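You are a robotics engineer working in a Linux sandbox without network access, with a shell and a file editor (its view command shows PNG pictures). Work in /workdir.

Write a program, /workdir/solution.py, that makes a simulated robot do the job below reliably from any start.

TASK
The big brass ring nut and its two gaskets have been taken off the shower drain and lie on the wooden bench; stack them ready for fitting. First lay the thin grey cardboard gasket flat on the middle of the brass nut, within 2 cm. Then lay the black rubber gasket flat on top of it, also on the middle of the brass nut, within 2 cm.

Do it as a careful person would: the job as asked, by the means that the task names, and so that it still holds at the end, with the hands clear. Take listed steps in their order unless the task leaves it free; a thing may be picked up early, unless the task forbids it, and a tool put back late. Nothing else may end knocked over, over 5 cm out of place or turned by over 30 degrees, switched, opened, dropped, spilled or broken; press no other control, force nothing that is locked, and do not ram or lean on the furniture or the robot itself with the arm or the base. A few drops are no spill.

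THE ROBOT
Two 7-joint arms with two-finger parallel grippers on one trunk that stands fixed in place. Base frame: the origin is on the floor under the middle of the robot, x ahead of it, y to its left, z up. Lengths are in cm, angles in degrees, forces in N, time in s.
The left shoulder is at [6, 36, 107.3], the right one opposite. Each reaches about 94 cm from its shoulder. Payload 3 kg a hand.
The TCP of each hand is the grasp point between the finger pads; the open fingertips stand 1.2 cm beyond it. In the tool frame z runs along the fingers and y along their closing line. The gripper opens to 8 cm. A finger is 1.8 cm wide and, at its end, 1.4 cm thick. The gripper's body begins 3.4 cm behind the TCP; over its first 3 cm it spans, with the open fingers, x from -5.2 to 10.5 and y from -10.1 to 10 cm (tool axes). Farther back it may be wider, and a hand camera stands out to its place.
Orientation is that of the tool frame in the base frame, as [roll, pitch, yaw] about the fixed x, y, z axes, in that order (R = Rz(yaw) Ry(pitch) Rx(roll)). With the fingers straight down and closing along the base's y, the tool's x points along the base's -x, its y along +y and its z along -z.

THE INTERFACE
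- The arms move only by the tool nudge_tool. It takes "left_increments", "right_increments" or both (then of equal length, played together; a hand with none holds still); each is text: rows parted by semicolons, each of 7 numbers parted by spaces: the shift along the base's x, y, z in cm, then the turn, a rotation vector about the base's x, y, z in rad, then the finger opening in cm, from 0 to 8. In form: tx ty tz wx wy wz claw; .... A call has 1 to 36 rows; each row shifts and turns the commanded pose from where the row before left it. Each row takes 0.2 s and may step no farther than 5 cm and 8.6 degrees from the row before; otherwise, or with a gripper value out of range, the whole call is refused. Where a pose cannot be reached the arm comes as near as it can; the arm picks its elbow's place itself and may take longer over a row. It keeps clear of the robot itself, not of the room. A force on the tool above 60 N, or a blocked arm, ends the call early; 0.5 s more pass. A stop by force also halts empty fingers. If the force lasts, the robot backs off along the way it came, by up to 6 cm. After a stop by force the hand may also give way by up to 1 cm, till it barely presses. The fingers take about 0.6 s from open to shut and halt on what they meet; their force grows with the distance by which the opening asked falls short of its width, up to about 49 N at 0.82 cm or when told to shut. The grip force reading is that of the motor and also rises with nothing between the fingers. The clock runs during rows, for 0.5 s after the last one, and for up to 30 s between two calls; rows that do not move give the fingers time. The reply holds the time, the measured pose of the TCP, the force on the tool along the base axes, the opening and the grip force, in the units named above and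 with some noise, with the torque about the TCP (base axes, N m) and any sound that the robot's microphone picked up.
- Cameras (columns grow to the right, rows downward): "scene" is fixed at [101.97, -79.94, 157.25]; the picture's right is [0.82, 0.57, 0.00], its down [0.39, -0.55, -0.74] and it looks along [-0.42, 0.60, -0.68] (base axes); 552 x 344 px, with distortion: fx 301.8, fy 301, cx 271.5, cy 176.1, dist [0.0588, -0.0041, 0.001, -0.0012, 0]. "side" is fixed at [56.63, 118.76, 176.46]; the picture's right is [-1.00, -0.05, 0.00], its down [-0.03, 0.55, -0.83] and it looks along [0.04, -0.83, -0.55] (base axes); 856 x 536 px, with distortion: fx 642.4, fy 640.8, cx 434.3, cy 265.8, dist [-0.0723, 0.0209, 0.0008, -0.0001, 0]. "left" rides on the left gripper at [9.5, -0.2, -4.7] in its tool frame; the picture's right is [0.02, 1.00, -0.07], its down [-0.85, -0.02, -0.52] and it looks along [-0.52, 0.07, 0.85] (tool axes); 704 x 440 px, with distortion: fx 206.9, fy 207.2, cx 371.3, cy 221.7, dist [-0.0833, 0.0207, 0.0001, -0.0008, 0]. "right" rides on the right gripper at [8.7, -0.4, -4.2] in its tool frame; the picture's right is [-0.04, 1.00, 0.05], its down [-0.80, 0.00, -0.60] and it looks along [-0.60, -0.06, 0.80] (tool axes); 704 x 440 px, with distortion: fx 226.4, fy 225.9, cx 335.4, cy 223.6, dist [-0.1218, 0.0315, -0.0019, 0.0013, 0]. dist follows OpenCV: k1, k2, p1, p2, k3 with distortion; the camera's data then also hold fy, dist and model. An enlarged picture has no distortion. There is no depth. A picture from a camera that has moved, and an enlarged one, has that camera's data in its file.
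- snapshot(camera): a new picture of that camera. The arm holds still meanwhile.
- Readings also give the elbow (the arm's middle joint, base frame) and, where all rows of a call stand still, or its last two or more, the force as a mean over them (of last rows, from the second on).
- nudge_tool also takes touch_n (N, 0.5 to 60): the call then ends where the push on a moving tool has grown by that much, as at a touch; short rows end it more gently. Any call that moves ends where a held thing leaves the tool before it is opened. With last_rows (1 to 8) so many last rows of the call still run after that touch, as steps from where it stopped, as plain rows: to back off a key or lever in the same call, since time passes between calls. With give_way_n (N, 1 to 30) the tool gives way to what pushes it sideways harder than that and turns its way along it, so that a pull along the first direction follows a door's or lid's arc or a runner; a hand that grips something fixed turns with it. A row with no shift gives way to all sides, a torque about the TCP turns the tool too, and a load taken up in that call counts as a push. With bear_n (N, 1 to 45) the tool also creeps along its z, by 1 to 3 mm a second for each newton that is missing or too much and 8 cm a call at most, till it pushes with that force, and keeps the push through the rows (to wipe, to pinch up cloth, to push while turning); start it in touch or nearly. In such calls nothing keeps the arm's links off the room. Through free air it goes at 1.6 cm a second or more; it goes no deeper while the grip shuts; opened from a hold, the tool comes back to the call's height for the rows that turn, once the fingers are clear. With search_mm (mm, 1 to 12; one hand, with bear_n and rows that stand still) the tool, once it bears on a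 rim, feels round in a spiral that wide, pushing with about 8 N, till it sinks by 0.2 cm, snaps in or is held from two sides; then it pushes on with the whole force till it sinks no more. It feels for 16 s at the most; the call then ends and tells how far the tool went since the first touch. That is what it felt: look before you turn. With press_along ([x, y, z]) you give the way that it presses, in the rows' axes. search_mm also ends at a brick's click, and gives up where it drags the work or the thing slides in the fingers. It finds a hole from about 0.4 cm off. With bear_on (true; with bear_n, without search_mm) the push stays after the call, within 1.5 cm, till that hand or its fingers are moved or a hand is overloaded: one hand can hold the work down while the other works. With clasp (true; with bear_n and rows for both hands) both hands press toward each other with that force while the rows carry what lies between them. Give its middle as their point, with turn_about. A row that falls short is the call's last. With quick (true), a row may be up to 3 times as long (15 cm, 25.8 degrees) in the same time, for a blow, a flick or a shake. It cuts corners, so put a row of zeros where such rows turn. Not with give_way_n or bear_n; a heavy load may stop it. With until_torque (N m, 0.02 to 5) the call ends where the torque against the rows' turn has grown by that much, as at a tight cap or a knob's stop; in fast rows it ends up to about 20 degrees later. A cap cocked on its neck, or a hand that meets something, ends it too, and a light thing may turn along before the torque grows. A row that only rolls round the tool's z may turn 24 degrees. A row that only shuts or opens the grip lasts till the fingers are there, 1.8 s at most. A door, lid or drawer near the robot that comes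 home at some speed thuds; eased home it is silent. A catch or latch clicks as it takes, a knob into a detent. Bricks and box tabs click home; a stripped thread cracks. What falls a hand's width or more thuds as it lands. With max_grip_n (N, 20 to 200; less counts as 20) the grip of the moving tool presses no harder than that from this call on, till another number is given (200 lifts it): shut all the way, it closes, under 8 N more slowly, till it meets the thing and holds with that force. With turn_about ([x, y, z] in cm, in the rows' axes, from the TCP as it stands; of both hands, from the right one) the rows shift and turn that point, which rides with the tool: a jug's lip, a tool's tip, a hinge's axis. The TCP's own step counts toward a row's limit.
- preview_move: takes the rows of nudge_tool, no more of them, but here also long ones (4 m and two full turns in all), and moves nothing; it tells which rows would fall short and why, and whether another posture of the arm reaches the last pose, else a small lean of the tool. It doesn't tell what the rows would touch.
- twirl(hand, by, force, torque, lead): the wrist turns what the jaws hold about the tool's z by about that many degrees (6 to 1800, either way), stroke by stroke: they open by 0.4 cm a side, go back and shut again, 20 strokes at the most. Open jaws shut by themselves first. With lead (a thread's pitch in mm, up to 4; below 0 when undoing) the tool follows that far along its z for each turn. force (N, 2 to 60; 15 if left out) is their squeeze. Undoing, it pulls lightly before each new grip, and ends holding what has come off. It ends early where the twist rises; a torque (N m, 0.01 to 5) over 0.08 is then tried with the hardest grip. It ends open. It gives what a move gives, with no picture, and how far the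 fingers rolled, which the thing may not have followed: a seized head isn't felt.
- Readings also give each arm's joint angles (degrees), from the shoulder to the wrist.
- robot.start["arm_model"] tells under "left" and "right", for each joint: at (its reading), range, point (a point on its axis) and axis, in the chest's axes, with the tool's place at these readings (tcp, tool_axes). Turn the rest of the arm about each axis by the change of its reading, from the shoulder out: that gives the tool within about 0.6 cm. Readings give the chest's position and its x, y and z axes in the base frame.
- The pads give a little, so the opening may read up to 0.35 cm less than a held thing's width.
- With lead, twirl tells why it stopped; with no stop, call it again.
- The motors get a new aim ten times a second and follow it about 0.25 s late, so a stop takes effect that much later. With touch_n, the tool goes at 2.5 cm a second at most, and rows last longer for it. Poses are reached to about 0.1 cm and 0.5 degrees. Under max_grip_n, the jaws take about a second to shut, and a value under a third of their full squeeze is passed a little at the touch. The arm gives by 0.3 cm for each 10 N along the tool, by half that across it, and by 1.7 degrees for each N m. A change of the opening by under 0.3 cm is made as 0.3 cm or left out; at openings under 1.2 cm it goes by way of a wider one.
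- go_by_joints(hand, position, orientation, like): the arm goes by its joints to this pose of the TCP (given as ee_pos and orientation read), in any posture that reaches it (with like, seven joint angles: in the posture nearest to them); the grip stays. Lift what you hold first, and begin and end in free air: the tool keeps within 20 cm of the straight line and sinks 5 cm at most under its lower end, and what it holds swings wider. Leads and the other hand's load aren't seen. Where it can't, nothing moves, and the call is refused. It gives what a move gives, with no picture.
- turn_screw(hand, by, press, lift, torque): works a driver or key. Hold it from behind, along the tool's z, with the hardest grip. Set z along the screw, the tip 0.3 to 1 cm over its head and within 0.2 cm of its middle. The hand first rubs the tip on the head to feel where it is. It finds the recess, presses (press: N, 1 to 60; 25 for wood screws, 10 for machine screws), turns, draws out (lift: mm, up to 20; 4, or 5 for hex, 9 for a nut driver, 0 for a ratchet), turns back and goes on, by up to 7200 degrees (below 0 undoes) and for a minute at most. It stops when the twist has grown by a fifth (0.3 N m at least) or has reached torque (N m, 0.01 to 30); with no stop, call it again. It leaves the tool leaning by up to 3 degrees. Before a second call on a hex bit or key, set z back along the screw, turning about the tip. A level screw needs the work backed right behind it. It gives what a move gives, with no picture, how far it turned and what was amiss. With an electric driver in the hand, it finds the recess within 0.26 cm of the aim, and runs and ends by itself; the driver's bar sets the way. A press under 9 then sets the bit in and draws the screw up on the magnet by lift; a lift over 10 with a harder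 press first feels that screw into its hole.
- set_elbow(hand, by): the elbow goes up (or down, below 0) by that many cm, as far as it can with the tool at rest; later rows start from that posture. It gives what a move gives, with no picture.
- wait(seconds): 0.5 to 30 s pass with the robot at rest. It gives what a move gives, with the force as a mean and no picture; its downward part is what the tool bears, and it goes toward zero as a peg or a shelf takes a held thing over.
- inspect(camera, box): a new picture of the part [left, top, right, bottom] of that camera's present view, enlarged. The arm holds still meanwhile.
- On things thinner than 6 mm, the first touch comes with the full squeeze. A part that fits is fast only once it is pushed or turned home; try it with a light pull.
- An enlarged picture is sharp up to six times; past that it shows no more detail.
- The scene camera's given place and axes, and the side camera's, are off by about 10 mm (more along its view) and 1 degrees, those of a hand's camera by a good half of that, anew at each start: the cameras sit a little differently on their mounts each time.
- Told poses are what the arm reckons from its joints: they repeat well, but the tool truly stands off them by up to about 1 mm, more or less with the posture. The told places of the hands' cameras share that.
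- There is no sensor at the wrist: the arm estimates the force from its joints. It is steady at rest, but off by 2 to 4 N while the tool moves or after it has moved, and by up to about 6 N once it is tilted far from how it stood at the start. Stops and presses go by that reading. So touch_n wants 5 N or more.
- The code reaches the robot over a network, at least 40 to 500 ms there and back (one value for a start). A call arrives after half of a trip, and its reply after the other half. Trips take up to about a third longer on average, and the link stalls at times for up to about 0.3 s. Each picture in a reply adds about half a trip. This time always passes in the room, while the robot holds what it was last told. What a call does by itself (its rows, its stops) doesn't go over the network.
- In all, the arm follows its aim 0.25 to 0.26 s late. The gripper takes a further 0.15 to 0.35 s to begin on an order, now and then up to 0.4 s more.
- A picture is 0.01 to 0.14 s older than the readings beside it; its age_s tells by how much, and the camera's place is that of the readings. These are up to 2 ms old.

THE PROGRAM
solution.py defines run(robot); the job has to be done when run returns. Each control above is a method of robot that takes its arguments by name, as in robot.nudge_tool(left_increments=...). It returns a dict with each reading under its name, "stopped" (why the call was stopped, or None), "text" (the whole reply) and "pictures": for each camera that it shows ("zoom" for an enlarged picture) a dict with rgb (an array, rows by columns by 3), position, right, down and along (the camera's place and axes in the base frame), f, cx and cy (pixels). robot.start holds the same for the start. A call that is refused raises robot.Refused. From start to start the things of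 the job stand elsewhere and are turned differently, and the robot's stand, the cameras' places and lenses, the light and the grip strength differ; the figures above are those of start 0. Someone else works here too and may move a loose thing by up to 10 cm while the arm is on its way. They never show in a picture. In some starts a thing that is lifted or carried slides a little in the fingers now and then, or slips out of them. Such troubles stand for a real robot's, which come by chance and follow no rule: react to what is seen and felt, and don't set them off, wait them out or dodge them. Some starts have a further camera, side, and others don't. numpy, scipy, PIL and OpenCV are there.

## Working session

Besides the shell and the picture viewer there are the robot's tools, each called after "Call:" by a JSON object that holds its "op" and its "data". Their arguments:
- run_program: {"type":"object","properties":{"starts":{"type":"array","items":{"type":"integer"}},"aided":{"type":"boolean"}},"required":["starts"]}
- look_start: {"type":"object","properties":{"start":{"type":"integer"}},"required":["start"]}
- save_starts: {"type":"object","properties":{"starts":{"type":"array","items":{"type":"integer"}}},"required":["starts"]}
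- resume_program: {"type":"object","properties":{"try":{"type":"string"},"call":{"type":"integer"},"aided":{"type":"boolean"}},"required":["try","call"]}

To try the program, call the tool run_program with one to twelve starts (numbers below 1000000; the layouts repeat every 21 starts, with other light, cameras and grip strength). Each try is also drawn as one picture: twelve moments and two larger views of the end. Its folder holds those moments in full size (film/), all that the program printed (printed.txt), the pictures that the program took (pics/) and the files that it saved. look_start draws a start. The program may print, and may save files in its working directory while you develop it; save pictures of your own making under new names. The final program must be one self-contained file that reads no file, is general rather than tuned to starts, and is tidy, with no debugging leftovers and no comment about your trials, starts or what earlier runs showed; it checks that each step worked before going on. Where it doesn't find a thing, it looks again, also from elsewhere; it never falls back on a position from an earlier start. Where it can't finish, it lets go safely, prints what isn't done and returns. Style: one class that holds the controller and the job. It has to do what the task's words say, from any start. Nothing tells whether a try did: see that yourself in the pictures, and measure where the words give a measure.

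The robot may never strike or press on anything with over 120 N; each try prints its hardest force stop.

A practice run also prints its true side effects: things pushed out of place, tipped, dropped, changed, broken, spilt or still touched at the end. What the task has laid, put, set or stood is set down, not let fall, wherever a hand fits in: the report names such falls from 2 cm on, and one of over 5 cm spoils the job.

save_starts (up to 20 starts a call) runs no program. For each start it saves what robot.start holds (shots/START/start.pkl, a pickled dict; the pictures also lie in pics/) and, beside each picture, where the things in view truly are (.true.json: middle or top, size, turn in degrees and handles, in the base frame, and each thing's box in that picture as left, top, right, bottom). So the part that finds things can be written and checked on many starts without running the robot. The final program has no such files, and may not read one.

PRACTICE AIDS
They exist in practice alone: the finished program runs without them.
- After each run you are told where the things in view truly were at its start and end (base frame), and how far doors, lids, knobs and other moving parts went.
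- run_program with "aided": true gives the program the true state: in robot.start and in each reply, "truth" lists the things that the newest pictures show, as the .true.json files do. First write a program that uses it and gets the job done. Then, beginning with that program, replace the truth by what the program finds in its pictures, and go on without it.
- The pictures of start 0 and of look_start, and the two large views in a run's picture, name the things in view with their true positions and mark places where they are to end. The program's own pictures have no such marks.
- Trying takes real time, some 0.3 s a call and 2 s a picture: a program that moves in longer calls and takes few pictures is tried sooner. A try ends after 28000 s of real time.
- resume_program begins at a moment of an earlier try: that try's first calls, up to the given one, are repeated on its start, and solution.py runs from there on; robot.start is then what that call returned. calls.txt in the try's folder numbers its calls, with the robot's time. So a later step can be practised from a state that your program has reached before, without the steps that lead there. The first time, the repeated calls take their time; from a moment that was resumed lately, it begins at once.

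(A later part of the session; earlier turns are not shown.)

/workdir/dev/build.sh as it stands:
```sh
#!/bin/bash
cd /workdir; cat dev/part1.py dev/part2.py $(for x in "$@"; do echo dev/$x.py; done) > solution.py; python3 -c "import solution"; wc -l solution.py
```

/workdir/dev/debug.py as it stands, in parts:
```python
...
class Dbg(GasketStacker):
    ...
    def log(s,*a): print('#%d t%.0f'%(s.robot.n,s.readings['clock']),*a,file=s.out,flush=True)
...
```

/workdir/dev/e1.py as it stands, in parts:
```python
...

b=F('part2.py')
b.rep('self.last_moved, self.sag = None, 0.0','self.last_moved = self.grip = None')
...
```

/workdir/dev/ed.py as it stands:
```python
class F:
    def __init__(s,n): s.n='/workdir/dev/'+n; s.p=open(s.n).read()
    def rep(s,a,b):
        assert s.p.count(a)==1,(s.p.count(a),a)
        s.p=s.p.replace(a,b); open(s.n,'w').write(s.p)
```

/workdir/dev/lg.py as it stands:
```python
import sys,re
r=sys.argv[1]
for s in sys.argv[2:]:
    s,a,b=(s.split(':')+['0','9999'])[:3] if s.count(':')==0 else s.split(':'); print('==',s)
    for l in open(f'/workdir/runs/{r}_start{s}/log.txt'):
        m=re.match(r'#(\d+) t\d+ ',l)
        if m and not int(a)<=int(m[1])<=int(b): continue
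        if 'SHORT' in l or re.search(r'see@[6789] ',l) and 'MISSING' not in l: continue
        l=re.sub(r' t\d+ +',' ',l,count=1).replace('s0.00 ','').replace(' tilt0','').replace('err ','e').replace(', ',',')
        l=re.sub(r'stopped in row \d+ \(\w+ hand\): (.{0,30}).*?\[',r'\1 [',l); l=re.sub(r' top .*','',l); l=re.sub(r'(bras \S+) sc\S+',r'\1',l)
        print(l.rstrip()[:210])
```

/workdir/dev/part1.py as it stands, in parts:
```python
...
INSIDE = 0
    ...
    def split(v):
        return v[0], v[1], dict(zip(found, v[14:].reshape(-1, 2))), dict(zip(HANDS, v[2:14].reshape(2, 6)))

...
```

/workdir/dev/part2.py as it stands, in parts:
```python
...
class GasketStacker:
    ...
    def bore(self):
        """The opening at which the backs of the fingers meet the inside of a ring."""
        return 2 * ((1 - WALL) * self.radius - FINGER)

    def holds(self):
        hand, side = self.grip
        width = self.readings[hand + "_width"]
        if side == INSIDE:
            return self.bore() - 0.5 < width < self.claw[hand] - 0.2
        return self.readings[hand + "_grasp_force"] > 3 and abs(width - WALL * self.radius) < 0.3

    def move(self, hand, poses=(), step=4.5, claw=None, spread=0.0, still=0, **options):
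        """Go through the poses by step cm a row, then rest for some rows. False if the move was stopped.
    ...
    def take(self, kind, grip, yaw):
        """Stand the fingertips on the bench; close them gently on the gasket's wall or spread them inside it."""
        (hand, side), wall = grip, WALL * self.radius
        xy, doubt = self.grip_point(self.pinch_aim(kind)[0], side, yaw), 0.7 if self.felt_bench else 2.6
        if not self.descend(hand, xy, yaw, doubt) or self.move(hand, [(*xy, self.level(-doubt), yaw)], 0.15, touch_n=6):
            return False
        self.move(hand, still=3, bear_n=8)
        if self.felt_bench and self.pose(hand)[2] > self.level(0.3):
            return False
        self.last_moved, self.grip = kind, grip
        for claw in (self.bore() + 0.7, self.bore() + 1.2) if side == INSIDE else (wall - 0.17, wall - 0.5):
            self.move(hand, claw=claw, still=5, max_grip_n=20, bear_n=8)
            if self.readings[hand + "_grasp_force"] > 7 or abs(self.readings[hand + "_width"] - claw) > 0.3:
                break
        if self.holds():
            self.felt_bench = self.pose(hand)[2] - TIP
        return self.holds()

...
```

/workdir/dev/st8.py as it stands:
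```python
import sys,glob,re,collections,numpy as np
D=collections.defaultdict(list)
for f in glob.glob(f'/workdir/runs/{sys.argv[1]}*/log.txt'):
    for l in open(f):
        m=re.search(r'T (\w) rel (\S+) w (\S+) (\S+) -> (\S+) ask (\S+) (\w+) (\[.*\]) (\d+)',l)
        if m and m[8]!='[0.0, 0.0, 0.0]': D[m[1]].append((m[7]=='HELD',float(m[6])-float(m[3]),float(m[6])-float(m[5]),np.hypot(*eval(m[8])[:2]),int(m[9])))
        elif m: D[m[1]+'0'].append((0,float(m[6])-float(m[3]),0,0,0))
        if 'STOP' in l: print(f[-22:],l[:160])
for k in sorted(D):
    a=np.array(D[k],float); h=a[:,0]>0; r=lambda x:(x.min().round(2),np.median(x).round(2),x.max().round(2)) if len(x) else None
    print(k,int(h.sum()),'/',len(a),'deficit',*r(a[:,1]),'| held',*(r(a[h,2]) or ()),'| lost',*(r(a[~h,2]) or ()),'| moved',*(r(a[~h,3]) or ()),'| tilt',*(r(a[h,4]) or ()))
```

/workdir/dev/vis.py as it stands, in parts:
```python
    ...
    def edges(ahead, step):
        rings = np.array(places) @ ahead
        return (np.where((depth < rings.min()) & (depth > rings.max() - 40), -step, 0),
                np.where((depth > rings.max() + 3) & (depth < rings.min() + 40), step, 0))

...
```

Call:
{"op": "run_program", "data": {"starts": [2,3,6,127,20], "aided": true}}

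```text
start 2: the program ran to its end; ended at 476 s after 305 calls; force stops 0; side effects: none; picture: runs/031_start2/film.png
truly, at the start (base frame, cm): cardboard gasket middle [58.2, 48.0, 74.0], turned 42.0 degrees; brass lock nut middle [70.3, 14.4, 74.5], turned 69.0 degrees; flat rubber gasket middle [63.2, -11.4, 74.0], turned -122.0 degrees; medium pvc pipe middle [58.9, 27.5, 79.6], turned 111.0 degrees; long pvc pipe middle [67.9, -29.5, 81.0], turned -36.0 degrees; measuring jug middle [61.9, 72.2, 80.7], turned 89.0 degrees
truly, at the end (base frame, cm): cardboard gasket middle [58.2, 48.0, 74.0], turned 42.0 degrees; brass lock nut middle [70.3, 14.4, 74.5], turned 69.0 degrees; flat rubber gasket middle [63.2, -11.5, 74.0], turned -165.0 degrees; long pvc pipe middle [67.9, -29.5, 81.0], turned -36.0 degrees; medium pvc pipe middle [58.9, 27.5, 79.6], turned 111.0 degrees

start 3: the program ran to its end; ended at 578 s after 305 calls; force stops 0; side effects: none; picture: runs/031_start3/film.png
truly, at the start (base frame, cm): cardboard gasket middle [68.7, 34.2, 80.3], turned 123.0 degrees; brass lock nut middle [76.8, 8.1, 80.9], turned 102.0 degrees; flat rubber gasket middle [61.0, 3.0, 80.4], turned -101.0 degrees; measuring jug middle [58.4, 58.9, 87.4], turned 147.0 degrees; long pvc pipe middle [57.1, 20.4, 87.9], turned -30.0 degrees
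truly, at the end (base frame, cm): cardboard gasket middle [68.7, 34.2, 80.3], turned 123.0 degrees; brass lock nut middle [76.8, 8.1, 80.9], turned 102.0 degrees; flat rubber gasket middle [61.1, 3.0, 80.4], turned -131.0 degrees; long pvc pipe middle [57.1, 20.4, 87.9], turned -30.0 degrees

start 6: the program ran to its end; ended at 556 s after 306 calls; force stops 0; side effects: none; picture: runs/031_start6/film.png
truly, at the start (base frame, cm): cardboard gasket middle [60.4, 20.2, 76.2], turned 157.0 degrees; brass lock nut middle [71.7, -13.4, 76.8], turned -105.0 degrees; flat rubber gasket middle [64.8, -39.5, 76.3], turned -44.0 degrees; medium pvc pipe middle [76.3, 4.3, 82.0], turned -107.0 degrees; long pvc pipe middle [78.1, -28.3, 83.5], turned -40.0 degrees
truly, at the end (base frame, cm): cardboard gasket middle [60.4, 20.2, 76.2], turned 157.0 degrees; brass lock nut middle [71.7, -13.4, 76.8], turned -105.0 degrees; flat rubber gasket middle [64.8, -39.4, 76.3], turned -50.0 degrees; long pvc pipe middle [78.1, -28.3, 83.5], turned -40.0 degrees; red nozzle cap middle [106.9, -45.5, 78.8], turned -86.0 degrees; glued solid-surface test panel middle [99.3, -64.7, 76.8], turned -99.0 degrees

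start 127: the program ran to its end; ended at 518 s after 305 calls; force stops 0; side effects: none; picture: runs/031_start127/film.png
truly, at the start (base frame, cm): cardboard gasket middle [77.6, 47.1, 73.7], turned -119.0 degrees; brass lock nut middle [74.5, 25.3, 74.2], turned 135.0 degrees; flat rubber gasket middle [66.3, -12.2, 73.8], turned -113.0 degrees; long pvc pipe middle [63.9, 10.1, 80.8], turned 47.0 degrees; lid middle [63.5, 66.4, 83.7], turned -104.0 degrees; washing soda tub middle [63.5, 66.4, 78.7], turned -104.0 degrees
truly, at the end (base frame, cm): cardboard gasket middle [77.6, 47.1, 73.7], turned -119.0 degrees; brass lock nut middle [74.5, 25.3, 74.2], turned 135.0 degrees; flat rubber gasket middle [66.4, -12.3, 73.8], turned -163.0 degrees; long pvc pipe middle [63.9, 10.1, 80.8], turned 47.0 degrees

start 20: the program ran to its end; ended at 493 s after 306 calls; force stops 0; side effects: none; picture: runs/031_start20/film.png
truly, at the start (base frame, cm): cardboard gasket middle [61.7, 24.3, 82.8], turned -176.0 degrees; brass lock nut middle [78.8, -17.7, 83.4], turned -13.0 degrees; flat rubber gasket middle [63.4, -40.3, 82.9], turned -82.0 degrees; long pvc pipe middle [70.0, 9.5, 90.6], turned -81.0 degrees; long pvc pipe middle [80.7, 0.9, 90.6], turned 139.0 degrees; lid middle [78.4, 35.8, 93.9], turned -102.0 degrees; washing soda tub middle [78.4, 35.8, 88.4], turned -102.0 degrees
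truly, at the end (base frame, cm): cardboard gasket middle [61.7, 24.3, 82.8], turned -176.0 degrees; brass lock nut middle [78.8, -17.7, 83.4], turned -13.0 degrees; flat rubber gasket middle [63.4, -40.2, 82.9], turned -83.0 degrees; long pvc pipe middle [80.7, 0.9, 90.6], turned 139.0 degrees
```

```bash
cd /workdir; python3 dev/st8.py 031; grep -h "map z" runs/031*/log.txt | cut -c1-40
```

```text
A 30 / 30 deficit 0.03 0.06 0.09 | held 0.02 0.06 0.09 | lost | moved | tilt 0.0 2.0 11.0
B 28 / 30 deficit 0.06 0.11 0.16 | held 0.06 0.09 0.11 | lost -0.06 -0.01 0.04 | moved 0.54 0.57 0.6 | tilt 0.0 3.0 12.0
C 30 / 30 deficit 0.07 0.15 0.2 | held 0.07 0.14 0.18 | lost | moved | tilt 0.0 3.5 15.0
D 26 / 30 deficit 0.14 0.18 0.24 | held 0.12 0.17 0.21 | lost -0.03 -0.02 0.04 | moved 0.41 0.73 0.91 | tilt 0.0 4.0 15.0
E 26 / 30 deficit 0.18 0.22 0.28 | held 0.18 0.22 0.27 | lost -0.05 -0.04 0.04 | moved 0.45 0.73 1.14 | tilt 0.0 8.0 19.0
#32 t57 map z 72.66 R 5.10 {'bras': [74.
#32 t55 map z 72.53 R 5.10 {'bras': [70.
#32 t54 map z 82.72 R 5.62 {'bras': [78.
#32 t64 map z 79.96 R 5.50 {'bras': [76.
#32 t60 map z 75.74 R 5.20 {'bras': [71.
```

```bash
cd /workdir
cd dev; python3 - <<'E'
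from ed import F
F('part2.py').rep("self.claw[hand] - 0.2\n","self.claw[hand] - 0.08\n")
F('part2.py').rep("""        for claw in (self.bore() + 0.7, self.bore() + 1.2) if side == INSIDE else (wall - 0.17, wall - 0.5):
            self.move(hand, claw=claw, still=5, max_grip_n=20, bear_n=8)
            if self.readings[hand + "_grasp_force"] > 7 or abs(self.readings[hand + "_width"] - claw) > 0.3:
                break
""","""        # A hard grip makes a thin ring twist and spring away, so the jaws go only just past its edges.
        for claw in self.bore() + np.array([0.26, 0.56]) if side == INSIDE else wall - np.array([0.17, 0.5]):
            self.move(hand, claw=claw, still=5, max_grip_n=20, bear_n=8)
            if self.readings[hand + "_grasp_force"] > 7 or not -0.12 < self.readings[hand + "_width"] - claw < 0.3:
                break
""")
E
grep -h -A5 "SQ 0.[024]$" ../runs/019*/log.txt | grep -o "SQ.*\|pinch.*\|card(held).*\] \|card(held).*\]$" | cut -c1-75 | paste - - - - | cut -c1-200
python3 - <<'E'
import glob,re,collections
C=collections.Counter()
for f in sorted(glob.glob('/workdir/runs/02[0-7]*/log.txt')):
    kind=None; o=[]
    for l in open(f):
        m=re.search(r"PLAN (\w+) .*\('\w+', (-?\d)\)",l)
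        if m: kind=m[1][0]+('i' if m[2]=='0' else 'w')
        if 'pinch ok' in l: o.append(kind)
        if 'pinch MISS' in l: o.append(kind+'?')
        if 'left the tool' in l and o: o[-1]+='!'
    print(f.split('/')[-2],*o)
E
```

```text
SQ 0.0	pinch ask 6.05 6.05 0.1	card(held) [71.1, 27.4] s0.01 sc0.35 [err 0.04 h3.6 tilt0]	card(held) [71.1, 27.4] s0.01 sc0.35 [err 0.07 h4.0 tilt0]
SQ 0.2	pinch ask 6.25 6.12 0.0	card(held) [71.0, 27.6] s0.00 sc0.34 [err 0.30 h3.7 tilt0]	card(held) [71.0, 27.6] s0.00 sc0.34 [err 0.20 h4.0 tilt0]
SQ 0.4	pinch ask 6.45 6.19 0.2	card(held) [71.0, 27.8] s0.00 sc0.32 [err 0.14 h3.6 tilt0]	card(held) [71.0, 27.8] s0.00 sc0.33 [err 0.20 h4.0 tilt0]
SQ 0.0	pinch ask 5.13 5.08 0.0	card(held) [67.7, 42.8] s0.01 sc0.77 [err 0.01 h0.0 tilt0]	card(held) [67.7, 42.8] s0.01 sc0.83 [err 0.01 h0.0 tilt0]
SQ 0.2	pinch ask 5.33 5.17 0.0	card(held) [67.8, 43.1] s0.00 sc0.33 [err 0.17 h3.7 tilt0]	card(held) [67.8, 43.1] s0.00 sc0.34 [err 0.07 h4.1 tilt0]
SQ 0.4	pinch ask 5.53 5.53 0.0	card(held) [67.9, 43.2] s0.00 sc0.77 [err 0.25 h-0.1 tilt0]	card(held) [67.9, 43.2] s0.00 sc0.83 [err 0.25 h-0.1 tilt0]
SQ 0.0	pinch ask 5.95 5.95 0.1	card(held) [69.8, 59.6] s0.00 sc0.00 [err 0.06 h3.3 tilt32]	card(held) [69.8, 59.6] s0.00 sc0.00 [err 0.13 h3.6 tilt32]
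SQ 0.2	pinch ask 6.15 6.0 0.0	card(held) [69.3, 59.7] s0.00 sc0.00 [err 0.10 h3.9 tilt0]	card(held) [69.3, 59.7] s0.00 sc0.00 [err 0.10 h4.1 tilt0]
SQ 0.4	pinch ask 6.35 6.04 0.0	card(held) [69.3, 59.9] s0.01 sc0.00 [err 0.11 h3.9 tilt0]	card(held) [69.3, 59.9] s0.01 sc0.00 [err 0.15 h4.1 tilt0]
020_start106 cw! cw! cw! ri ri rw ri ri
020_start109 cw rw ri
020_start116 cw ri
020_start118 cw cw! cw ri
020_start120 cw! cw cw rw ri
020_start125 cw?! cw! cw! cw! cw! cw ri
021_start106
022_start10 cw ri
022_start108 cw ri rw
022_start109 cw rw ri
022_start111 cw cw ri
022_start114 cw ri
022_start116 cw ri rw? rw rw cw ri ri ri ri rw cw rw ri
022_start119 cw? cw ri
022_start121 cw ri
022_start123 cw cw ri rw
022_start127 cw rw ri rw ri ri
022_start21 cw cw cw ri rw? rw? rw? rw? rw? rw? rw? rw? rw? rw? rw? rw? rw? rw? rw? rw? rw? rw? rw? rw? rw? rw? rw? rw? rw? rw? rw? rw?
022_start5 cw?! cw? cw! cw
023_start10
023_start121
024_start10 cw ri rw ri
024_start108 cw ri rw ri rw ri
024_start109 cw rw ri
024_start111 cw ri rw ri
024_start114 cw ri
024_start116 cw cw ri rw ri rw ri
024_start119 cw ri
024_start121 cw cw ri ri
024_start123 cw ri
024_start127 cw ri ri
024_start21 cw! cw! cw cw ri
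024_start5 cw? cw cw? cw!! cw? cw ri
025_start5
026_start10 cw ri
026_start111 cw cw ri
026_start114 cw cw ri rw ri
026_start119 cw ri rw ri
026_start121 cw ri ri
026_start123 cw ri
026_start127 cw rw rw ri
026_start18 cw cw ri
026_start2 cw ri
026_start20 cw! cw ri! rw? rw ri rw ri
026_start26 cw? cw cw ri rw
026_start3 cw ri
027_start108 cw ri
027_start119 cw ri
027_start123 cw ri
027_start127 cw ri ri ri rw ri
027_start18 cw ri
027_start2 cw ri
027_start20 cw? cw ri
027_start26 cw! cw? cw! cw! cw? cw? cw ri
027_start3 cw ri
027_start5 cw? cw ri ri
```

```bash
cd /workdir; dev/build.sh debug; cat dev/sum.py
```

```text
984 solution.py
import sys,glob,re
for run in sorted(sum([glob.glob(f'/workdir/runs/{a}*') for a in sys.argv[1:]],[])):
    o=[]
    for l in open(run+'/log.txt'):
        n=l.split()[0] if l.split() else ''
        if ' PLAN ' in l: o.append('\n  '+n+' '+re.sub(r"[\(\)', ]",'',re.search(r'PLAN (.*?\))',l)[1])+' e'+l.split()[-3]+(' HIGH' if float(l.split()[-5])>3 else ''))
        elif ' see@' in l:
            at=re.search(r'see(@\S+)',l)[1]
            for part in l.split(at)[1].split('|'):
                e=re.search(r'err (\S+)',part); k=part.split()[0]; sl=re.search(r' s(\d\.\d+)',part); ti=re.search(r'tilt(\d+)',part)
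                if 'MISSING' in part: o.append(f'{n}{at}:{k}-MISSING')
                elif e and float(e[1])>0.45 and 'held' not in k: o.append(f'{n}{at}:{k}-err{e[1]}')
                elif sl and float(sl[1])>0.1 and 'held' not in k and (not ti or int(ti[1])<4): o.append(f'{n}{at}:{k}-slope{sl[1]}')
        elif 'STOP' in l: o.append(n+(' LOST' if 'held thing' in l else ' STOP'+l.split('):')[1][:60])+'@'+re.search(r'\[\S+ \S+ (\S+),',l)[1])
        elif 'SHORT' in l:
            a,b=[eval(x) for x in re.findall(r'\[.*?\]',l)[:2]]
            if max(abs(x-y) for x,y in zip(a,b))>0.65: o.append(f'{n} SHORT{a}{b}')
        elif 'MISS' in l: o.append(l.strip())
        elif 'NUDGE' in l or ' map ' in l and o: o.append('\n  '+l.strip()[:60])
        elif 'sag' in l and float(l.split()[-1])>1: o.append('sag'+l.split()[-1])
        elif not l.startswith('#') or 'Traceback' in l: o.append(l)
    print(run.split('/')[-1],*o)
```

Call:
{"op": "run_program", "data": {"starts": [210,211,212,213,214,215,216,217,218,219,220,221]}}

```text
start 210: the program ran to its end; ended at 186 s after 78 calls; force stops 0; side effects: none; picture: runs/032_start210/film.png
truly, at the start (base frame, cm): cardboard gasket middle [71.2, 27.1, 84.3], turned 121.0 degrees; brass lock nut middle [77.6, -16.3, 84.9], turned 126.0 degrees; flat rubber gasket middle [73.7, -51.6, 84.4], turned -110.0 degrees; long pvc pipe middle [84.1, 9.5, 92.3], turned 83.0 degrees
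truly, at the end (base frame, cm): cardboard gasket middle [77.8, -16.4, 85.7], turned 120.0 degrees; brass lock nut middle [77.6, -16.3, 84.9], turned 126.0 degrees; flat rubber gasket middle [77.6, -16.3, 86.0], turned -109.0 degrees
The cardboard gasket lies flat, 0.4 cm from the middle of the nut.
The rubber gasket lies flat, 0.2 cm from the middle of the nut.

start 211: the program ran to its end; ended at 184 s after 77 calls; force stops 0; side effects: none; picture: runs/032_start211/film.png
truly, at the start (base frame, cm): cardboard gasket middle [77.7, 47.1, 73.7], turned -119.0 degrees; brass lock nut middle [74.5, 25.3, 74.2], turned 135.0 degrees; flat rubber gasket middle [66.3, -12.2, 73.8], turned -113.0 degrees; long pvc pipe middle [63.9, 10.1, 80.8], turned 47.0 degrees; lid middle [63.6, 66.4, 83.7], turned -104.0 degrees; washing soda tub middle [63.6, 66.4, 78.7], turned -104.0 degrees
truly, at the end (base frame, cm): cardboard gasket middle [74.7, 25.1, 74.9], turned -89.0 degrees; brass lock nut middle [74.5, 25.3, 74.2], turned 135.0 degrees; flat rubber gasket middle [74.5, 25.3, 75.1], turned -38.0 degrees; lid middle [63.6, 66.4, 83.7], turned -104.0 degrees; washing soda tub middle [63.6, 66.4, 78.7], turned -104.0 degrees
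The cardboard gasket lies flat, 0.3 cm from the middle of the nut.
The rubber gasket lies flat, 0.1 cm from the middle of the nut.

start 212: the program ran to its end; ended at 126 s after 63 calls; force stops 0; side effects: none; picture: runs/032_start212/film.png
truly, at the start (base frame, cm): cardboard gasket middle [58.2, 48.0, 74.0], turned 42.0 degrees; brass lock nut middle [70.3, 14.4, 74.5], turned 69.0 degrees; flat rubber gasket middle [63.2, -11.4, 74.0], turned -122.0 degrees; medium pvc pipe middle [58.9, 27.5, 79.6], turned 111.0 degrees; long pvc pipe middle [67.9, -29.5, 81.0], turned -36.0 degrees; measuring jug middle [61.9, 72.2, 80.7], turned 89.0 degrees
truly, at the end (base frame, cm): cardboard gasket middle [70.4, 14.4, 75.2], turned 43.0 degrees; brass lock nut middle [70.3, 14.4, 74.5], turned 69.0 degrees; flat rubber gasket middle [70.4, 14.6, 75.4], turned -122.0 degrees; measuring jug middle [61.9, 72.2, 80.7], turned 89.0 degrees
The cardboard gasket lies flat, 0.1 cm from the middle of the nut.
The rubber gasket lies flat, 0.1 cm from the middle of the nut.

start 213: the program ran to its end; ended at 127 s after 63 calls; force stops 0; side effects: none; picture: runs/032_start213/film.png
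truly, at the start (base frame, cm): cardboard gasket middle [68.7, 34.2, 80.3], turned 123.0 degrees; brass lock nut middle [76.8, 8.1, 80.9], turned 102.0 degrees; flat rubber gasket middle [61.0, 3.0, 80.4], turned -101.0 degrees; long pvc pipe middle [57.1, 20.4, 87.9], turned -30.0 degrees; measuring jug middle [58.4, 58.9, 87.4], turned 147.0 degrees
truly, at the end (base frame, cm): cardboard gasket middle [76.6, 8.1, 81.6], turned 166.0 degrees; brass lock nut middle [76.8, 8.1, 80.9], turned 102.0 degrees; flat rubber gasket middle [76.4, 8.1, 81.9], turned -103.0 degrees; measuring jug middle [58.4, 58.9, 87.4], turned 147.0 degrees
The cardboard gasket lies flat, 0.0 cm from the middle of the nut.
The rubber gasket lies flat, 0.4 cm from the middle of the nut.

start 214: the program ran to its end; ended at 166 s after 78 calls; force stops 0; side effects: none; picture: runs/032_start214/film.png
truly, at the start (base frame, cm): cardboard gasket middle [37.0, 29.9, 84.9], turned -73.0 degrees; brass lock nut middle [38.2, 4.2, 85.5], turned 5.0 degrees; flat rubber gasket middle [60.2, -28.5, 85.0], turned 1.0 degrees; long pvc pipe middle [55.8, 20.3, 92.9], turned 23.0 degrees; lid middle [47.1, 55.7, 96.2], turned -30.0 degrees; washing soda tub middle [47.1, 55.7, 90.6], turned -30.0 degrees; steel drain strainer middle [88.7, 13.1, 97.2], turned -127.0 degrees; brass shower drain middle [88.7, 13.1, 94.4], turned -127.0 degrees
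truly, at the end (base frame, cm): cardboard gasket middle [38.1, 4.1, 86.3], turned -74.0 degrees; brass lock nut middle [38.2, 4.2, 85.5], turned 5.0 degrees; flat rubber gasket middle [38.2, 4.2, 86.5], turned -8.0 degrees; lid middle [47.1, 55.7, 96.2], turned -30.0 degrees; washing soda tub middle [47.1, 55.7, 90.6], turned -30.0 degrees; measuring jug middle [52.3, -56.8, 93.0], turned 165.0 degrees
The cardboard gasket lies flat, 0.4 cm from the middle of the nut.
The rubber gasket lies flat, 0.2 cm from the middle of the nut.

start 215: the program ran to its end; ended at 162 s after 75 calls; force stops 0; side effects: none; picture: runs/032_start215/film.png
truly, at the start (base frame, cm): cardboard gasket middle [61.2, 5.0, 75.2], turned -133.0 degrees; brass lock nut middle [74.8, -10.9, 75.8], turned -117.0 degrees; flat rubber gasket middle [58.1, -13.7, 75.3], turned 71.0 degrees; lid middle [62.8, -37.1, 84.8], turned -66.0 degrees; washing soda tub middle [62.8, -37.1, 80.0], turned -66.0 degrees
truly, at the end (base frame, cm): cardboard gasket middle [74.8, -10.7, 76.5], turned -162.0 degrees; brass lock nut middle [74.8, -10.9, 75.8], turned -117.0 degrees; flat rubber gasket middle [74.9, -10.9, 76.7], turned 76.0 degrees; lid middle [62.8, -37.1, 84.8], turned -66.0 degrees; washing soda tub middle [62.8, -37.1, 80.0], turned -66.0 degrees
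The cardboard gasket lies flat, 0.4 cm from the middle of the nut.
The rubber gasket lies flat, 0.3 cm from the middle of the nut.

start 216: the program ran to its end; ended at 142 s after 65 calls; force stops 0; side effects: none; picture: runs/032_start216/film.png
truly, at the start (base frame, cm): cardboard gasket middle [60.4, 20.2, 76.2], turned 157.0 degrees; brass lock nut middle [71.7, -13.4, 76.8], turned -105.0 degrees; flat rubber gasket middle [64.8, -39.5, 76.3], turned -44.0 degrees; long pvc pipe middle [78.1, -28.3, 83.5], turned -40.0 degrees; medium pvc pipe middle [76.4, 4.3, 82.0], turned -107.0 degrees
truly, at the end (base frame, cm): cardboard gasket middle [71.7, -13.4, 77.5], turned 157.0 degrees; brass lock nut middle [71.7, -13.4, 76.8], turned -105.0 degrees; flat rubber gasket middle [71.6, -13.1, 77.7], turned -44.0 degrees
The cardboard gasket lies flat, 0.2 cm from the middle of the nut.
The rubber gasket lies flat, 0.1 cm from the middle of the nut.

start 217: the program ran to its end; ended at 203 s after 91 calls; force stops 0; side effects: none; picture: runs/032_start217/film.png
truly, at the start (base frame, cm): cardboard gasket middle [79.3, 5.6, 75.6], turned -18.0 degrees; brass lock nut middle [74.7, -21.2, 76.1], turned -147.0 degrees; flat rubber gasket middle [77.0, -34.6, 75.7], turned 80.0 degrees
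truly, at the end (base frame, cm): cardboard gasket middle [74.8, -21.1, 76.8], turned -45.0 degrees; brass lock nut middle [74.7, -21.2, 76.1], turned -147.0 degrees; flat rubber gasket middle [74.7, -21.2, 77.1], turned 79.0 degrees
The cardboard gasket lies flat, 0.3 cm from the middle of the nut.
The rubber gasket lies flat, 0.2 cm from the middle of the nut.

start 218: the program ran to its end; ended at 143 s after 64 calls; force stops 0; side effects: none; picture: runs/032_start218/film.png
truly, at the start (base frame, cm): cardboard gasket middle [53.3, 32.1, 73.7], turned -162.0 degrees; brass lock nut middle [58.9, 12.6, 74.2], turned 47.0 degrees; flat rubber gasket middle [67.6, -3.4, 73.8], turned 162.0 degrees; lid middle [73.3, -23.3, 82.9], turned 51.0 degrees; washing soda tub middle [73.3, -23.3, 78.3], turned 51.0 degrees
truly, at the end (base frame, cm): cardboard gasket middle [58.9, 12.5, 74.9], turned -161.0 degrees; brass lock nut middle [58.9, 12.6, 74.2], turned 47.0 degrees; flat rubber gasket middle [58.8, 12.4, 75.1], turned 166.0 degrees
The cardboard gasket lies flat, 0.2 cm from the middle of the nut.
The rubber gasket lies flat, 0.2 cm from the middle of the nut.

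start 219: the program ran to its end; ended at 152 s after 67 calls; force stops 0; side effects: none; picture: runs/032_start219/film.png
truly, at the start (base frame, cm): cardboard gasket middle [59.9, 69.7, 80.8], turned 19.0 degrees; brass lock nut middle [59.4, 12.7, 81.4], turned -128.0 degrees; flat rubber gasket middle [66.9, -11.5, 80.9], turned -18.0 degrees; long pvc pipe middle [63.7, 29.2, 88.5], turned -129.0 degrees
truly, at the end (base frame, cm): cardboard gasket middle [59.7, 12.5, 82.1], turned 15.0 degrees; brass lock nut middle [59.4, 12.7, 81.4], turned -128.0 degrees; flat rubber gasket middle [59.9, 12.4, 82.4], turned -18.0 degrees
The cardboard gasket lies flat, 0.1 cm from the middle of the nut.
The rubber gasket lies flat, 0.4 cm from the middle of the nut.

start 220: the program ran to its end; ended at 171 s after 91 calls; force stops 0; side effects: none; picture: runs/032_start220/film.png
truly, at the start (base frame, cm): cardboard gasket middle [59.9, 8.5, 75.1], turned 139.0 degrees; brass lock nut middle [70.2, -14.4, 75.6], turned -128.0 degrees; flat rubber gasket middle [65.1, -33.2, 75.1], turned 152.0 degrees; long pvc pipe middle [59.9, -50.4, 82.1], turned -2.0 degrees; short pvc pipe middle [77.7, -44.5, 79.8], turned -133.0 degrees
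truly, at the end (base frame, cm): cardboard gasket middle [70.6, -14.4, 76.3], turned 136.0 degrees; brass lock nut middle [70.2, -14.4, 75.6], turned -128.0 degrees; flat rubber gasket middle [70.4, -14.2, 76.5], turned 155.0 degrees; long pvc pipe middle [59.9, -50.4, 82.1], turned -2.0 degrees
The cardboard gasket lies flat, 0.4 cm from the middle of the nut.
The rubber gasket lies flat, 0.3 cm from the middle of the nut.

start 221: the program ran to its end; ended at 134 s after 66 calls; force stops 0; side effects: none; picture: runs/032_start221/film.png
truly, at the start (base frame, cm): cardboard gasket middle [64.5, 30.0, 75.6], turned 146.0 degrees; brass lock nut middle [62.0, 1.4, 76.1], turned -169.0 degrees; flat rubber gasket middle [73.1, -44.6, 75.7], turned 137.0 degrees; medium pvc pipe middle [63.0, -19.4, 81.3], turned 31.0 degrees; long pvc pipe middle [74.1, -23.9, 82.7], turned 21.0 degrees
truly, at the end (base frame, cm): cardboard gasket middle [62.0, 1.4, 76.8], turned 147.0 degrees; brass lock nut middle [62.0, 1.4, 76.1], turned -169.0 degrees; flat rubber gasket middle [62.0, 1.7, 77.0], turned 107.0 degrees
The cardboard gasket lies flat, 0.2 cm from the middle of the nut.
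The rubber gasket lies flat, 0.2 cm from the middle of the nut.
```

```bash
cd /workdir; python3 dev/sum.py 032
```

```text
032_start210 
  #32 cardleft1 e11.6 
  #45 cardright-1 e9.9 
  #61 rubbright0 e16.2 #70 SHORT[73.6, -51.6, 86.6, 29.9][73.7, -52.0, 87.4, 29.8]
032_start211 
  #32 cardleft-1 e18.1 
  #46 rubbleft0 e9.2 
  #60 rubbleft0 e19.7
032_start212 
  #32 cardleft-1 e-0.2 
  #46 rubbleft0 e9.0 #55 SHORT[63.2, -11.3, 76.4, 0.1][63.2, -11.8, 77.1, 0.0]
032_start213 
  #32 cardleft1 e18.7 
  #46 rubbleft0 e6.5
032_start214 
  #32 cardright-1 e7.6 
  #47 rubbright1 e22.1 
  #61 rubbright0 e7.1
032_start215 
  #32 cardright1 e7.4 #40 LOST@-0.3 #40 t93   pinch MISS z 76.46 ask 0.93 w 0.62 g 0.0 
  #43 cardright1 e7.4 
  #58 rubbright0 e5.9
032_start216 
  #32 cardright-1 e6.4 
  #48 rubbright0 e6.5
032_start217 
  #32 cardleft-1 e17.6 
  #45 cardright-1 e17.6 #56 LOST@2.9 
  #59 cardright1 e17.8 
  #74 rubbright0 e17.7
032_start218 
  #32 cardleft-1 e5.4 
  #46 rubbright0 e8.1
032_start219 
  #34 cardleft-1 e2.3 
  #49 rubbright0 e8.3
032_start220 
  #34 cardright-1 e6.0 #43 LOST@1.6 
  #46 cardright-1 e6.0 
  #61 rubbright0 e12.1 
  #74 rubbright0 e16.5
032_start221 
  #32 cardleft-1 e9.5 
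  #48 rubbright0 e-1.2
```

Call:
{"op": "run_program", "data": {"starts": [222,223,224,225,226,227,228,229,230,231,232,233]}}

```text
start 222: the program ran to its end; ended at 136 s after 63 calls; force stops 0; side effects: none; picture: runs/033_start222/film.png
truly, at the start (base frame, cm): cardboard gasket middle [67.7, 42.7, 75.7], turned -73.0 degrees; brass lock nut middle [67.2, 23.3, 76.3], turned -22.0 degrees; flat rubber gasket middle [68.9, 4.7, 75.8], turned 79.0 degrees; short pvc pipe middle [62.4, 60.3, 80.5], turned -135.0 degrees
truly, at the end (base frame, cm): cardboard gasket middle [67.3, 23.3, 77.0], turned -74.0 degrees; brass lock nut middle [67.2, 23.3, 76.3], turned -22.0 degrees; flat rubber gasket middle [67.3, 23.3, 77.2], turned 78.0 degrees; short pvc pipe middle [62.4, 60.3, 80.5], turned -135.0 degrees
The cardboard gasket lies flat, 0.3 cm from the middle of the nut.
The rubber gasket lies flat, 0.2 cm from the middle of the nut.

start 223: the program ran to its end; ended at 165 s after 78 calls; force stops 0; side effects: none; picture: runs/033_start223/film.png
truly, at the start (base frame, cm): cardboard gasket middle [73.4, 42.7, 72.7], turned 21.0 degrees; brass lock nut middle [68.1, 2.4, 73.2], turned 85.0 degrees; flat rubber gasket middle [74.5, -33.4, 72.8], turned 159.0 degrees; long pvc pipe middle [64.1, 28.0, 79.7], turned -86.0 degrees; lid middle [76.9, -14.8, 82.1], turned 92.0 degrees; washing soda tub middle [76.9, -14.8, 77.4], turned 92.0 degrees
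truly, at the end (base frame, cm): cardboard gasket middle [68.2, 2.3, 73.9], turned -39.0 degrees; brass lock nut middle [68.1, 2.4, 73.2], turned 85.0 degrees; flat rubber gasket middle [68.1, 2.5, 74.2], turned 129.0 degrees
The cardboard gasket lies flat, 0.2 cm from the middle of the nut.
The rubber gasket lies flat, 0.2 cm from the middle of the nut.

start 224: the program ran to its end; ended at 223 s after 113 calls; force stops 0; side effects: none; picture: runs/033_start224/film.png
truly, at the start (base frame, cm): cardboard gasket middle [74.1, 22.2, 82.0], turned 56.0 degrees; brass lock nut middle [66.3, 5.8, 82.6], turned 121.0 degrees; flat rubber gasket middle [75.0, -11.3, 82.1], turned -118.0 degrees; measuring jug middle [67.9, -36.7, 89.3], turned -52.0 degrees; short pvc pipe middle [80.9, 3.1, 87.2], turned -34.0 degrees
truly, at the end (base frame, cm): cardboard gasket middle [66.2, 5.7, 83.4], turned 20.0 degrees; brass lock nut middle [66.4, 5.8, 82.6], turned 120.0 degrees; flat rubber gasket middle [66.1, 5.9, 83.6], turned -118.0 degrees; measuring jug middle [67.9, -36.7, 89.3], turned -52.0 degrees
The cardboard gasket lies flat, 0.2 cm from the middle of the nut.
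The rubber gasket lies flat, 0.3 cm from the middle of the nut.

start 225: the program ran to its end; ended at 207 s after 103 calls; force stops 0; side effects: none; picture: runs/033_start225/film.png
truly, at the start (base frame, cm): cardboard gasket middle [77.4, 10.5, 72.3], turned 85.0 degrees; brass lock nut middle [64.9, -24.9, 72.8], turned -17.0 degrees; flat rubber gasket middle [79.4, -30.3, 72.3], turned 149.0 degrees; lid middle [75.2, -9.5, 81.7], turned -22.0 degrees; washing soda tub middle [75.2, -9.5, 77.0], turned -22.0 degrees
truly, at the end (base frame, cm): cardboard gasket middle [65.0, -24.9, 73.5], turned 86.0 degrees; brass lock nut middle [64.9, -24.9, 72.8], turned -17.0 degrees; flat rubber gasket middle [65.0, -24.8, 73.7], turned 178.0 degrees
The cardboard gasket lies flat, 0.2 cm from the middle of the nut.
The rubber gasket lies flat, 0.2 cm from the middle of the nut.

start 226: the program ran to its end; ended at 151 s after 64 calls; force stops 0; side effects: none; picture: runs/033_start226/film.png
truly, at the start (base frame, cm): cardboard gasket middle [73.3, 15.6, 81.6], turned 32.0 degrees; brass lock nut middle [61.3, -13.5, 82.2], turned -48.0 degrees; flat rubber gasket middle [63.4, -62.5, 81.7], turned 147.0 degrees; medium pvc pipe middle [66.9, -40.7, 87.8], turned -100.0 degrees
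truly, at the end (base frame, cm): cardboard gasket middle [61.3, -13.6, 83.0], turned 30.0 degrees; brass lock nut middle [61.3, -13.5, 82.2], turned -48.0 degrees; flat rubber gasket middle [61.2, -13.3, 83.2], turned 132.0 degrees; medium pvc pipe middle [66.9, -40.7, 87.8], turned -100.0 degrees
The cardboard gasket lies flat, 0.5 cm from the middle of the nut.
The rubber gasket lies flat, 0.1 cm from the middle of the nut.

start 227: the program ran to its end; ended at 151 s after 74 calls; force stops 0; side effects: none; picture: runs/033_start227/film.png
truly, at the start (base frame, cm): cardboard gasket middle [52.9, 46.1, 80.9], turned -70.0 degrees; brass lock nut middle [59.9, 15.5, 81.5], turned -131.0 degrees; flat rubber gasket middle [70.1, -0.2, 81.0], turned -54.0 degrees
truly, at the end (base frame, cm): cardboard gasket middle [60.0, 15.4, 82.3], turned -70.0 degrees; brass lock nut middle [59.9, 15.5, 81.5], turned -131.0 degrees; flat rubber gasket middle [59.8, 15.6, 82.5], turned -54.0 degrees
The cardboard gasket lies flat, 0.3 cm from the middle of the nut.
The rubber gasket lies flat, 0.0 cm from the middle of the nut.

start 228: the program ran to its end; ended at 162 s after 77 calls; force stops 0; side effects: none; picture: runs/033_start228/film.png
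truly, at the start (base frame, cm): cardboard gasket middle [62.1, 21.3, 80.5], turned -148.0 degrees; brass lock nut middle [75.9, -7.6, 81.1], turned 51.0 degrees; flat rubber gasket middle [72.2, -36.4, 80.6], turned 147.0 degrees; short pvc pipe middle [62.5, 4.9, 85.6], turned 54.0 degrees; measuring jug middle [60.6, 47.4, 88.2], turned 160.0 degrees; medium pvc pipe middle [68.9, -53.1, 86.6], turned -125.0 degrees
truly, at the end (base frame, cm): cardboard gasket middle [76.0, -7.5, 81.8], turned -109.0 degrees; brass lock nut middle [75.9, -7.6, 81.1], turned 51.0 degrees; flat rubber gasket middle [75.8, -7.8, 82.1], turned 132.0 degrees; measuring jug middle [60.6, 47.4, 88.2], turned 160.0 degrees; medium pvc pipe middle [68.9, -53.1, 86.6], turned -125.0 degrees
The cardboard gasket lies flat, 0.3 cm from the middle of the nut.
The rubber gasket lies flat, 0.1 cm from the middle of the nut.

start 229: the program ran to its end; ended at 220 s after 103 calls; force stops 0; side effects: none; picture: runs/033_start229/film.png
truly, at the start (base frame, cm): cardboard gasket middle [69.8, 59.5, 82.6], turned -11.0 degrees; brass lock nut middle [69.0, 8.6, 83.2], turned -113.0 degrees; flat rubber gasket middle [75.9, -9.3, 82.7], turned -160.0 degrees
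truly, at the end (base frame, cm): cardboard gasket middle [69.1, 8.6, 83.9], turned -11.0 degrees; brass lock nut middle [69.0, 8.6, 83.2], turned -113.0 degrees; flat rubber gasket middle [69.3, 8.4, 84.2], turned -161.0 degrees
The cardboard gasket lies flat, 0.4 cm from the middle of the nut.
The rubber gasket lies flat, 0.2 cm from the middle of the nut.

start 230: the program ran to its end; ended at 167 s after 77 calls; force stops 0; side effects: none; picture: runs/033_start230/film.png
truly, at the start (base frame, cm): cardboard gasket middle [61.7, 24.2, 82.8], turned -176.0 degrees; brass lock nut middle [78.8, -17.8, 83.4], turned -13.0 degrees; flat rubber gasket middle [63.4, -40.3, 82.9], turned -82.0 degrees; long pvc pipe middle [70.0, 9.5, 90.6], turned -81.0 degrees; long pvc pipe middle [80.7, 0.9, 90.6], turned 139.0 degrees; lid middle [78.4, 35.8, 93.9], turned -102.0 degrees; washing soda tub middle [78.4, 35.8, 88.4], turned -102.0 degrees
truly, at the end (base frame, cm): cardboard gasket middle [78.6, -17.8, 84.2], turned -161.0 degrees; brass lock nut middle [78.8, -17.8, 83.4], turned -13.0 degrees; flat rubber gasket middle [78.7, -17.7, 84.4], turned -82.0 degrees
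The cardboard gasket lies flat, 0.2 cm from the middle of the nut.
The rubber gasket lies flat, 0.1 cm from the middle of the nut.

start 231: the program ran to its end; ended at 251 s after 115 calls; force stops 0; side effects: none; picture: runs/033_start231/film.png
truly, at the start (base frame, cm): cardboard gasket middle [71.2, 27.1, 84.3], turned 121.0 degrees; brass lock nut middle [77.6, -16.3, 84.9], turned 126.0 degrees; flat rubber gasket middle [73.7, -51.6, 84.4], turned -110.0 degrees
truly, at the end (base frame, cm): cardboard gasket middle [77.8, -16.5, 85.7], turned 129.0 degrees; brass lock nut middle [77.6, -16.3, 84.9], turned 126.0 degrees; flat rubber gasket middle [77.6, -16.3, 86.0], turned -111.0 degrees
The cardboard gasket lies flat, 0.4 cm from the middle of the nut.
The rubber gasket lies flat, 0.3 cm from the middle of the nut.

start 232: the program ran to its end; ended at 222 s after 103 calls; force stops 0; side effects: none; picture: runs/033_start232/film.png
truly, at the start (base frame, cm): cardboard gasket middle [77.7, 47.1, 73.7], turned -119.0 degrees; brass lock nut middle [74.5, 25.3, 74.2], turned 135.0 degrees; flat rubber gasket middle [66.3, -12.2, 73.8], turned -113.0 degrees; long pvc pipe middle [63.9, 10.1, 80.8], turned 47.0 degrees; lid middle [63.6, 66.4, 83.7], turned -104.0 degrees; washing soda tub middle [63.6, 66.4, 78.7], turned -104.0 degrees
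truly, at the end (base frame, cm): cardboard gasket middle [74.7, 25.3, 74.9], turned -89.0 degrees; brass lock nut middle [74.5, 25.3, 74.2], turned 135.0 degrees; flat rubber gasket middle [74.7, 25.5, 75.1], turned -52.0 degrees; lid middle [63.6, 66.4, 83.7], turned -104.0 degrees; washing soda tub middle [63.6, 66.4, 78.7], turned -104.0 degrees
The cardboard gasket lies flat, 0.4 cm from the middle of the nut.
The rubber gasket lies flat, 0.4 cm from the middle of the nut.

start 233: the program ran to its end; ended at 142 s after 63 calls; force stops 0; side effects: none; picture: runs/033_start233/film.png
truly, at the start (base frame, cm): cardboard gasket middle [58.2, 48.0, 74.0], turned 42.0 degrees; brass lock nut middle [70.3, 14.4, 74.5], turned 69.0 degrees; flat rubber gasket middle [63.2, -11.4, 74.0], turned -122.0 degrees; long pvc pipe middle [67.9, -29.5, 81.0], turned -36.0 degrees; measuring jug middle [61.8, 72.2, 80.7], turned 89.0 degrees; medium pvc pipe middle [58.9, 27.4, 79.6], turned 111.0 degrees
truly, at the end (base frame, cm): cardboard gasket middle [70.5, 14.6, 75.2], turned 42.0 degrees; brass lock nut middle [70.3, 14.4, 74.5], turned 69.0 degrees; flat rubber gasket middle [70.2, 14.3, 75.4], turned -122.0 degrees; measuring jug middle [61.8, 72.2, 80.7], turned 89.0 degrees
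The cardboard gasket lies flat, 0.4 cm from the middle of the nut.
The rubber gasket lies flat, 0.0 cm from the middle of the nut.
```

```bash
cd /workdir; python3 dev/sum.py 033
```

```text
033_start222 
  #32 cardleft-1 e14.7 
  #46 rubbleft0 e14.7
033_start223 
  #32 cardleft1 e18.5 
  #45 cardleft-1 e9.5 
  #60 rubbright0 e3.4
033_start224 
  #32 cardleft-1 e11.4 #40 LOST@1.6 
  #43 cardleft-1 e11.3 #53 LOST@2.9 
  #56 cardleft-1 e11.3 #66 LOST@3.0 #69@13:card-slope0.15 
  #69 cardleft-1 e11.3 #73@7:card-slope0.16 #84@13:card-slope0.22 
  #84 t159 NUDGE card 2.7 
  #95 rubbright0 e11.5
033_start225 
  #32 cardleft1 e8.0 #39 t83   pinch MISS z 73.46 ask 0.90 w 1.39 g 0.1 
  #42 cardleft1 e8.0 
  #56 cardright-1 e3.5 
  #72 rubbright-1 e18.5 
  #86 rubbright0 e7.8
033_start226 
  #32 cardleft-1 e8.5 
  #46 rubbright0 e5.3
033_start227 
  #32 cardleft-1 e4.3 #39 LOST@-0.8 #39 t85   pinch MISS z 82.25 ask 1.04 w 0.8 g 0.1 
  #42 cardleft-1 e5.8 
  #57 rubbleft0 e8.6
033_start228 
  #32 cardright-1 e1.1 #42 LOST@2.9 #45@13:card-slope0.15 
  #45 cardright-1 e19.2 #49@7:card-slope0.17 
  #60 rubbright0 e14.7
033_start229 
  #32 cardleft-1 e9.1 #41 LOST@1.9 
  #44 cardleft-1 e9.1 #54 LOST@2.0 
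  #57 cardleft-1 e9.1 #67 LOST@2.5 
  #70 cardleft-1 e8.9 
  #85 rubbright0 e9.1
033_start230 
  #32 cardright-1 e2.8 #42 LOST@2.0 
  #45 cardright-1 e2.8 
  #60 rubbright0 e8.8
033_start231 
  #32 cardleft-1 e13.2 #39 LOST@0.0 #39 t85   pinch MISS z 85.64 ask 1.07 w 0.93 g 0.2 
  #42 cardleft1 e13.2 
  #56 cardright1 e13.2 #66 LOST@1.1 
  #69 cardright1 e13.2 #79 LOST@1.2 
  #82 cardright-1 e13.2 
  #98 rubbright0 e16.2
033_start232 
  #32 cardleft-1 e18.2 
  #46 rubbleft0 e9.3 
  #60 rubbleft0 e19.8 
  #72 rubbleft0 e21.3 #81 SHORT[76.5, 10.1, 76.0, 29.7][76.6, 9.8, 76.7, 29.7] 
  #86 rubbleft0 e19.8
033_start233 
  #32 cardleft-1 e-0.1 
  #46 rubbleft0 e10.5
```

```bash
cd /workdir; cd dev; python3 lg.py 033 232:46:90 233:30:40 | cut -c1-220; ./build.sh
```

```text
== 232
#46 see@13 bras [74.6,25.3] | card [74.8,25.3] s0.03 sc0.92
#46 PLAN rubb  ('left',0) 16 [66.0,-12.7,0.3,-15.0] -> [76.9,10.4,0.3,30.0]
#54 pinch ok z 74.82 ask 5.27 w 5.11 g 0.0
#56 set_down
#60 see@13 bras [74.6,25.3] | card [74.7,25.3] s0.01 sc0.91 | rubb [76.8,10.5] s0.01 sc0.97
#60 PLAN rubb  ('left',0) 11 [76.9,10.4,0.3,-30.0] -> [74.6,25.3,1.4,-15.0]
#68 pinch ok z 74.81 ask 5.27 w 5.08 g 0.0
#72 see@13 bras [74.6,25.3] | card [74.9,25.2] s0.03 sc0.74 | rubb [76.6,10.0] sc0.95
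#72 PLAN rubb  ('left',0) 1 [76.9,10.4,0.3,30.0] -> [76.9,10.4,0.3,30.0]
#80 pinch ok z 74.81 ask 5.27 w 5.08 g 0.0
#82 set_down
#86 see@13 bras [74.6,25.3] | card [74.7,25.2] s0.01 sc0.91 | rubb [76.8,10.4] s0.01 sc0.97
#86 PLAN rubb  ('left',0) 11 [76.9,10.4,0.3,-30.0] -> [74.6,25.3,1.4,-15.0]
== 233
#32 map z 73.58 R 5.10 {'bras': [70.3,14.3],'card': [58.2,47.9],'rubb': [63.2,-11.5]} strip [5.5,52.0,82.0] [[67.8,-29.8,3.0,15.2,0.0],[59.0,27.5,3.2,12.2,0.0],[61.8,71.0,5.8,18.0,4.0]] cpu 7.4
#32 PLAN card  ('left',-1) 32 [58.1,47.8,0.3,-30.0] -> [70.3,14.3,1.2,-30.0]
#39 pinch ok z 75.13 ask 0.93 w 1.1 g 28.8
932 solution.py
```

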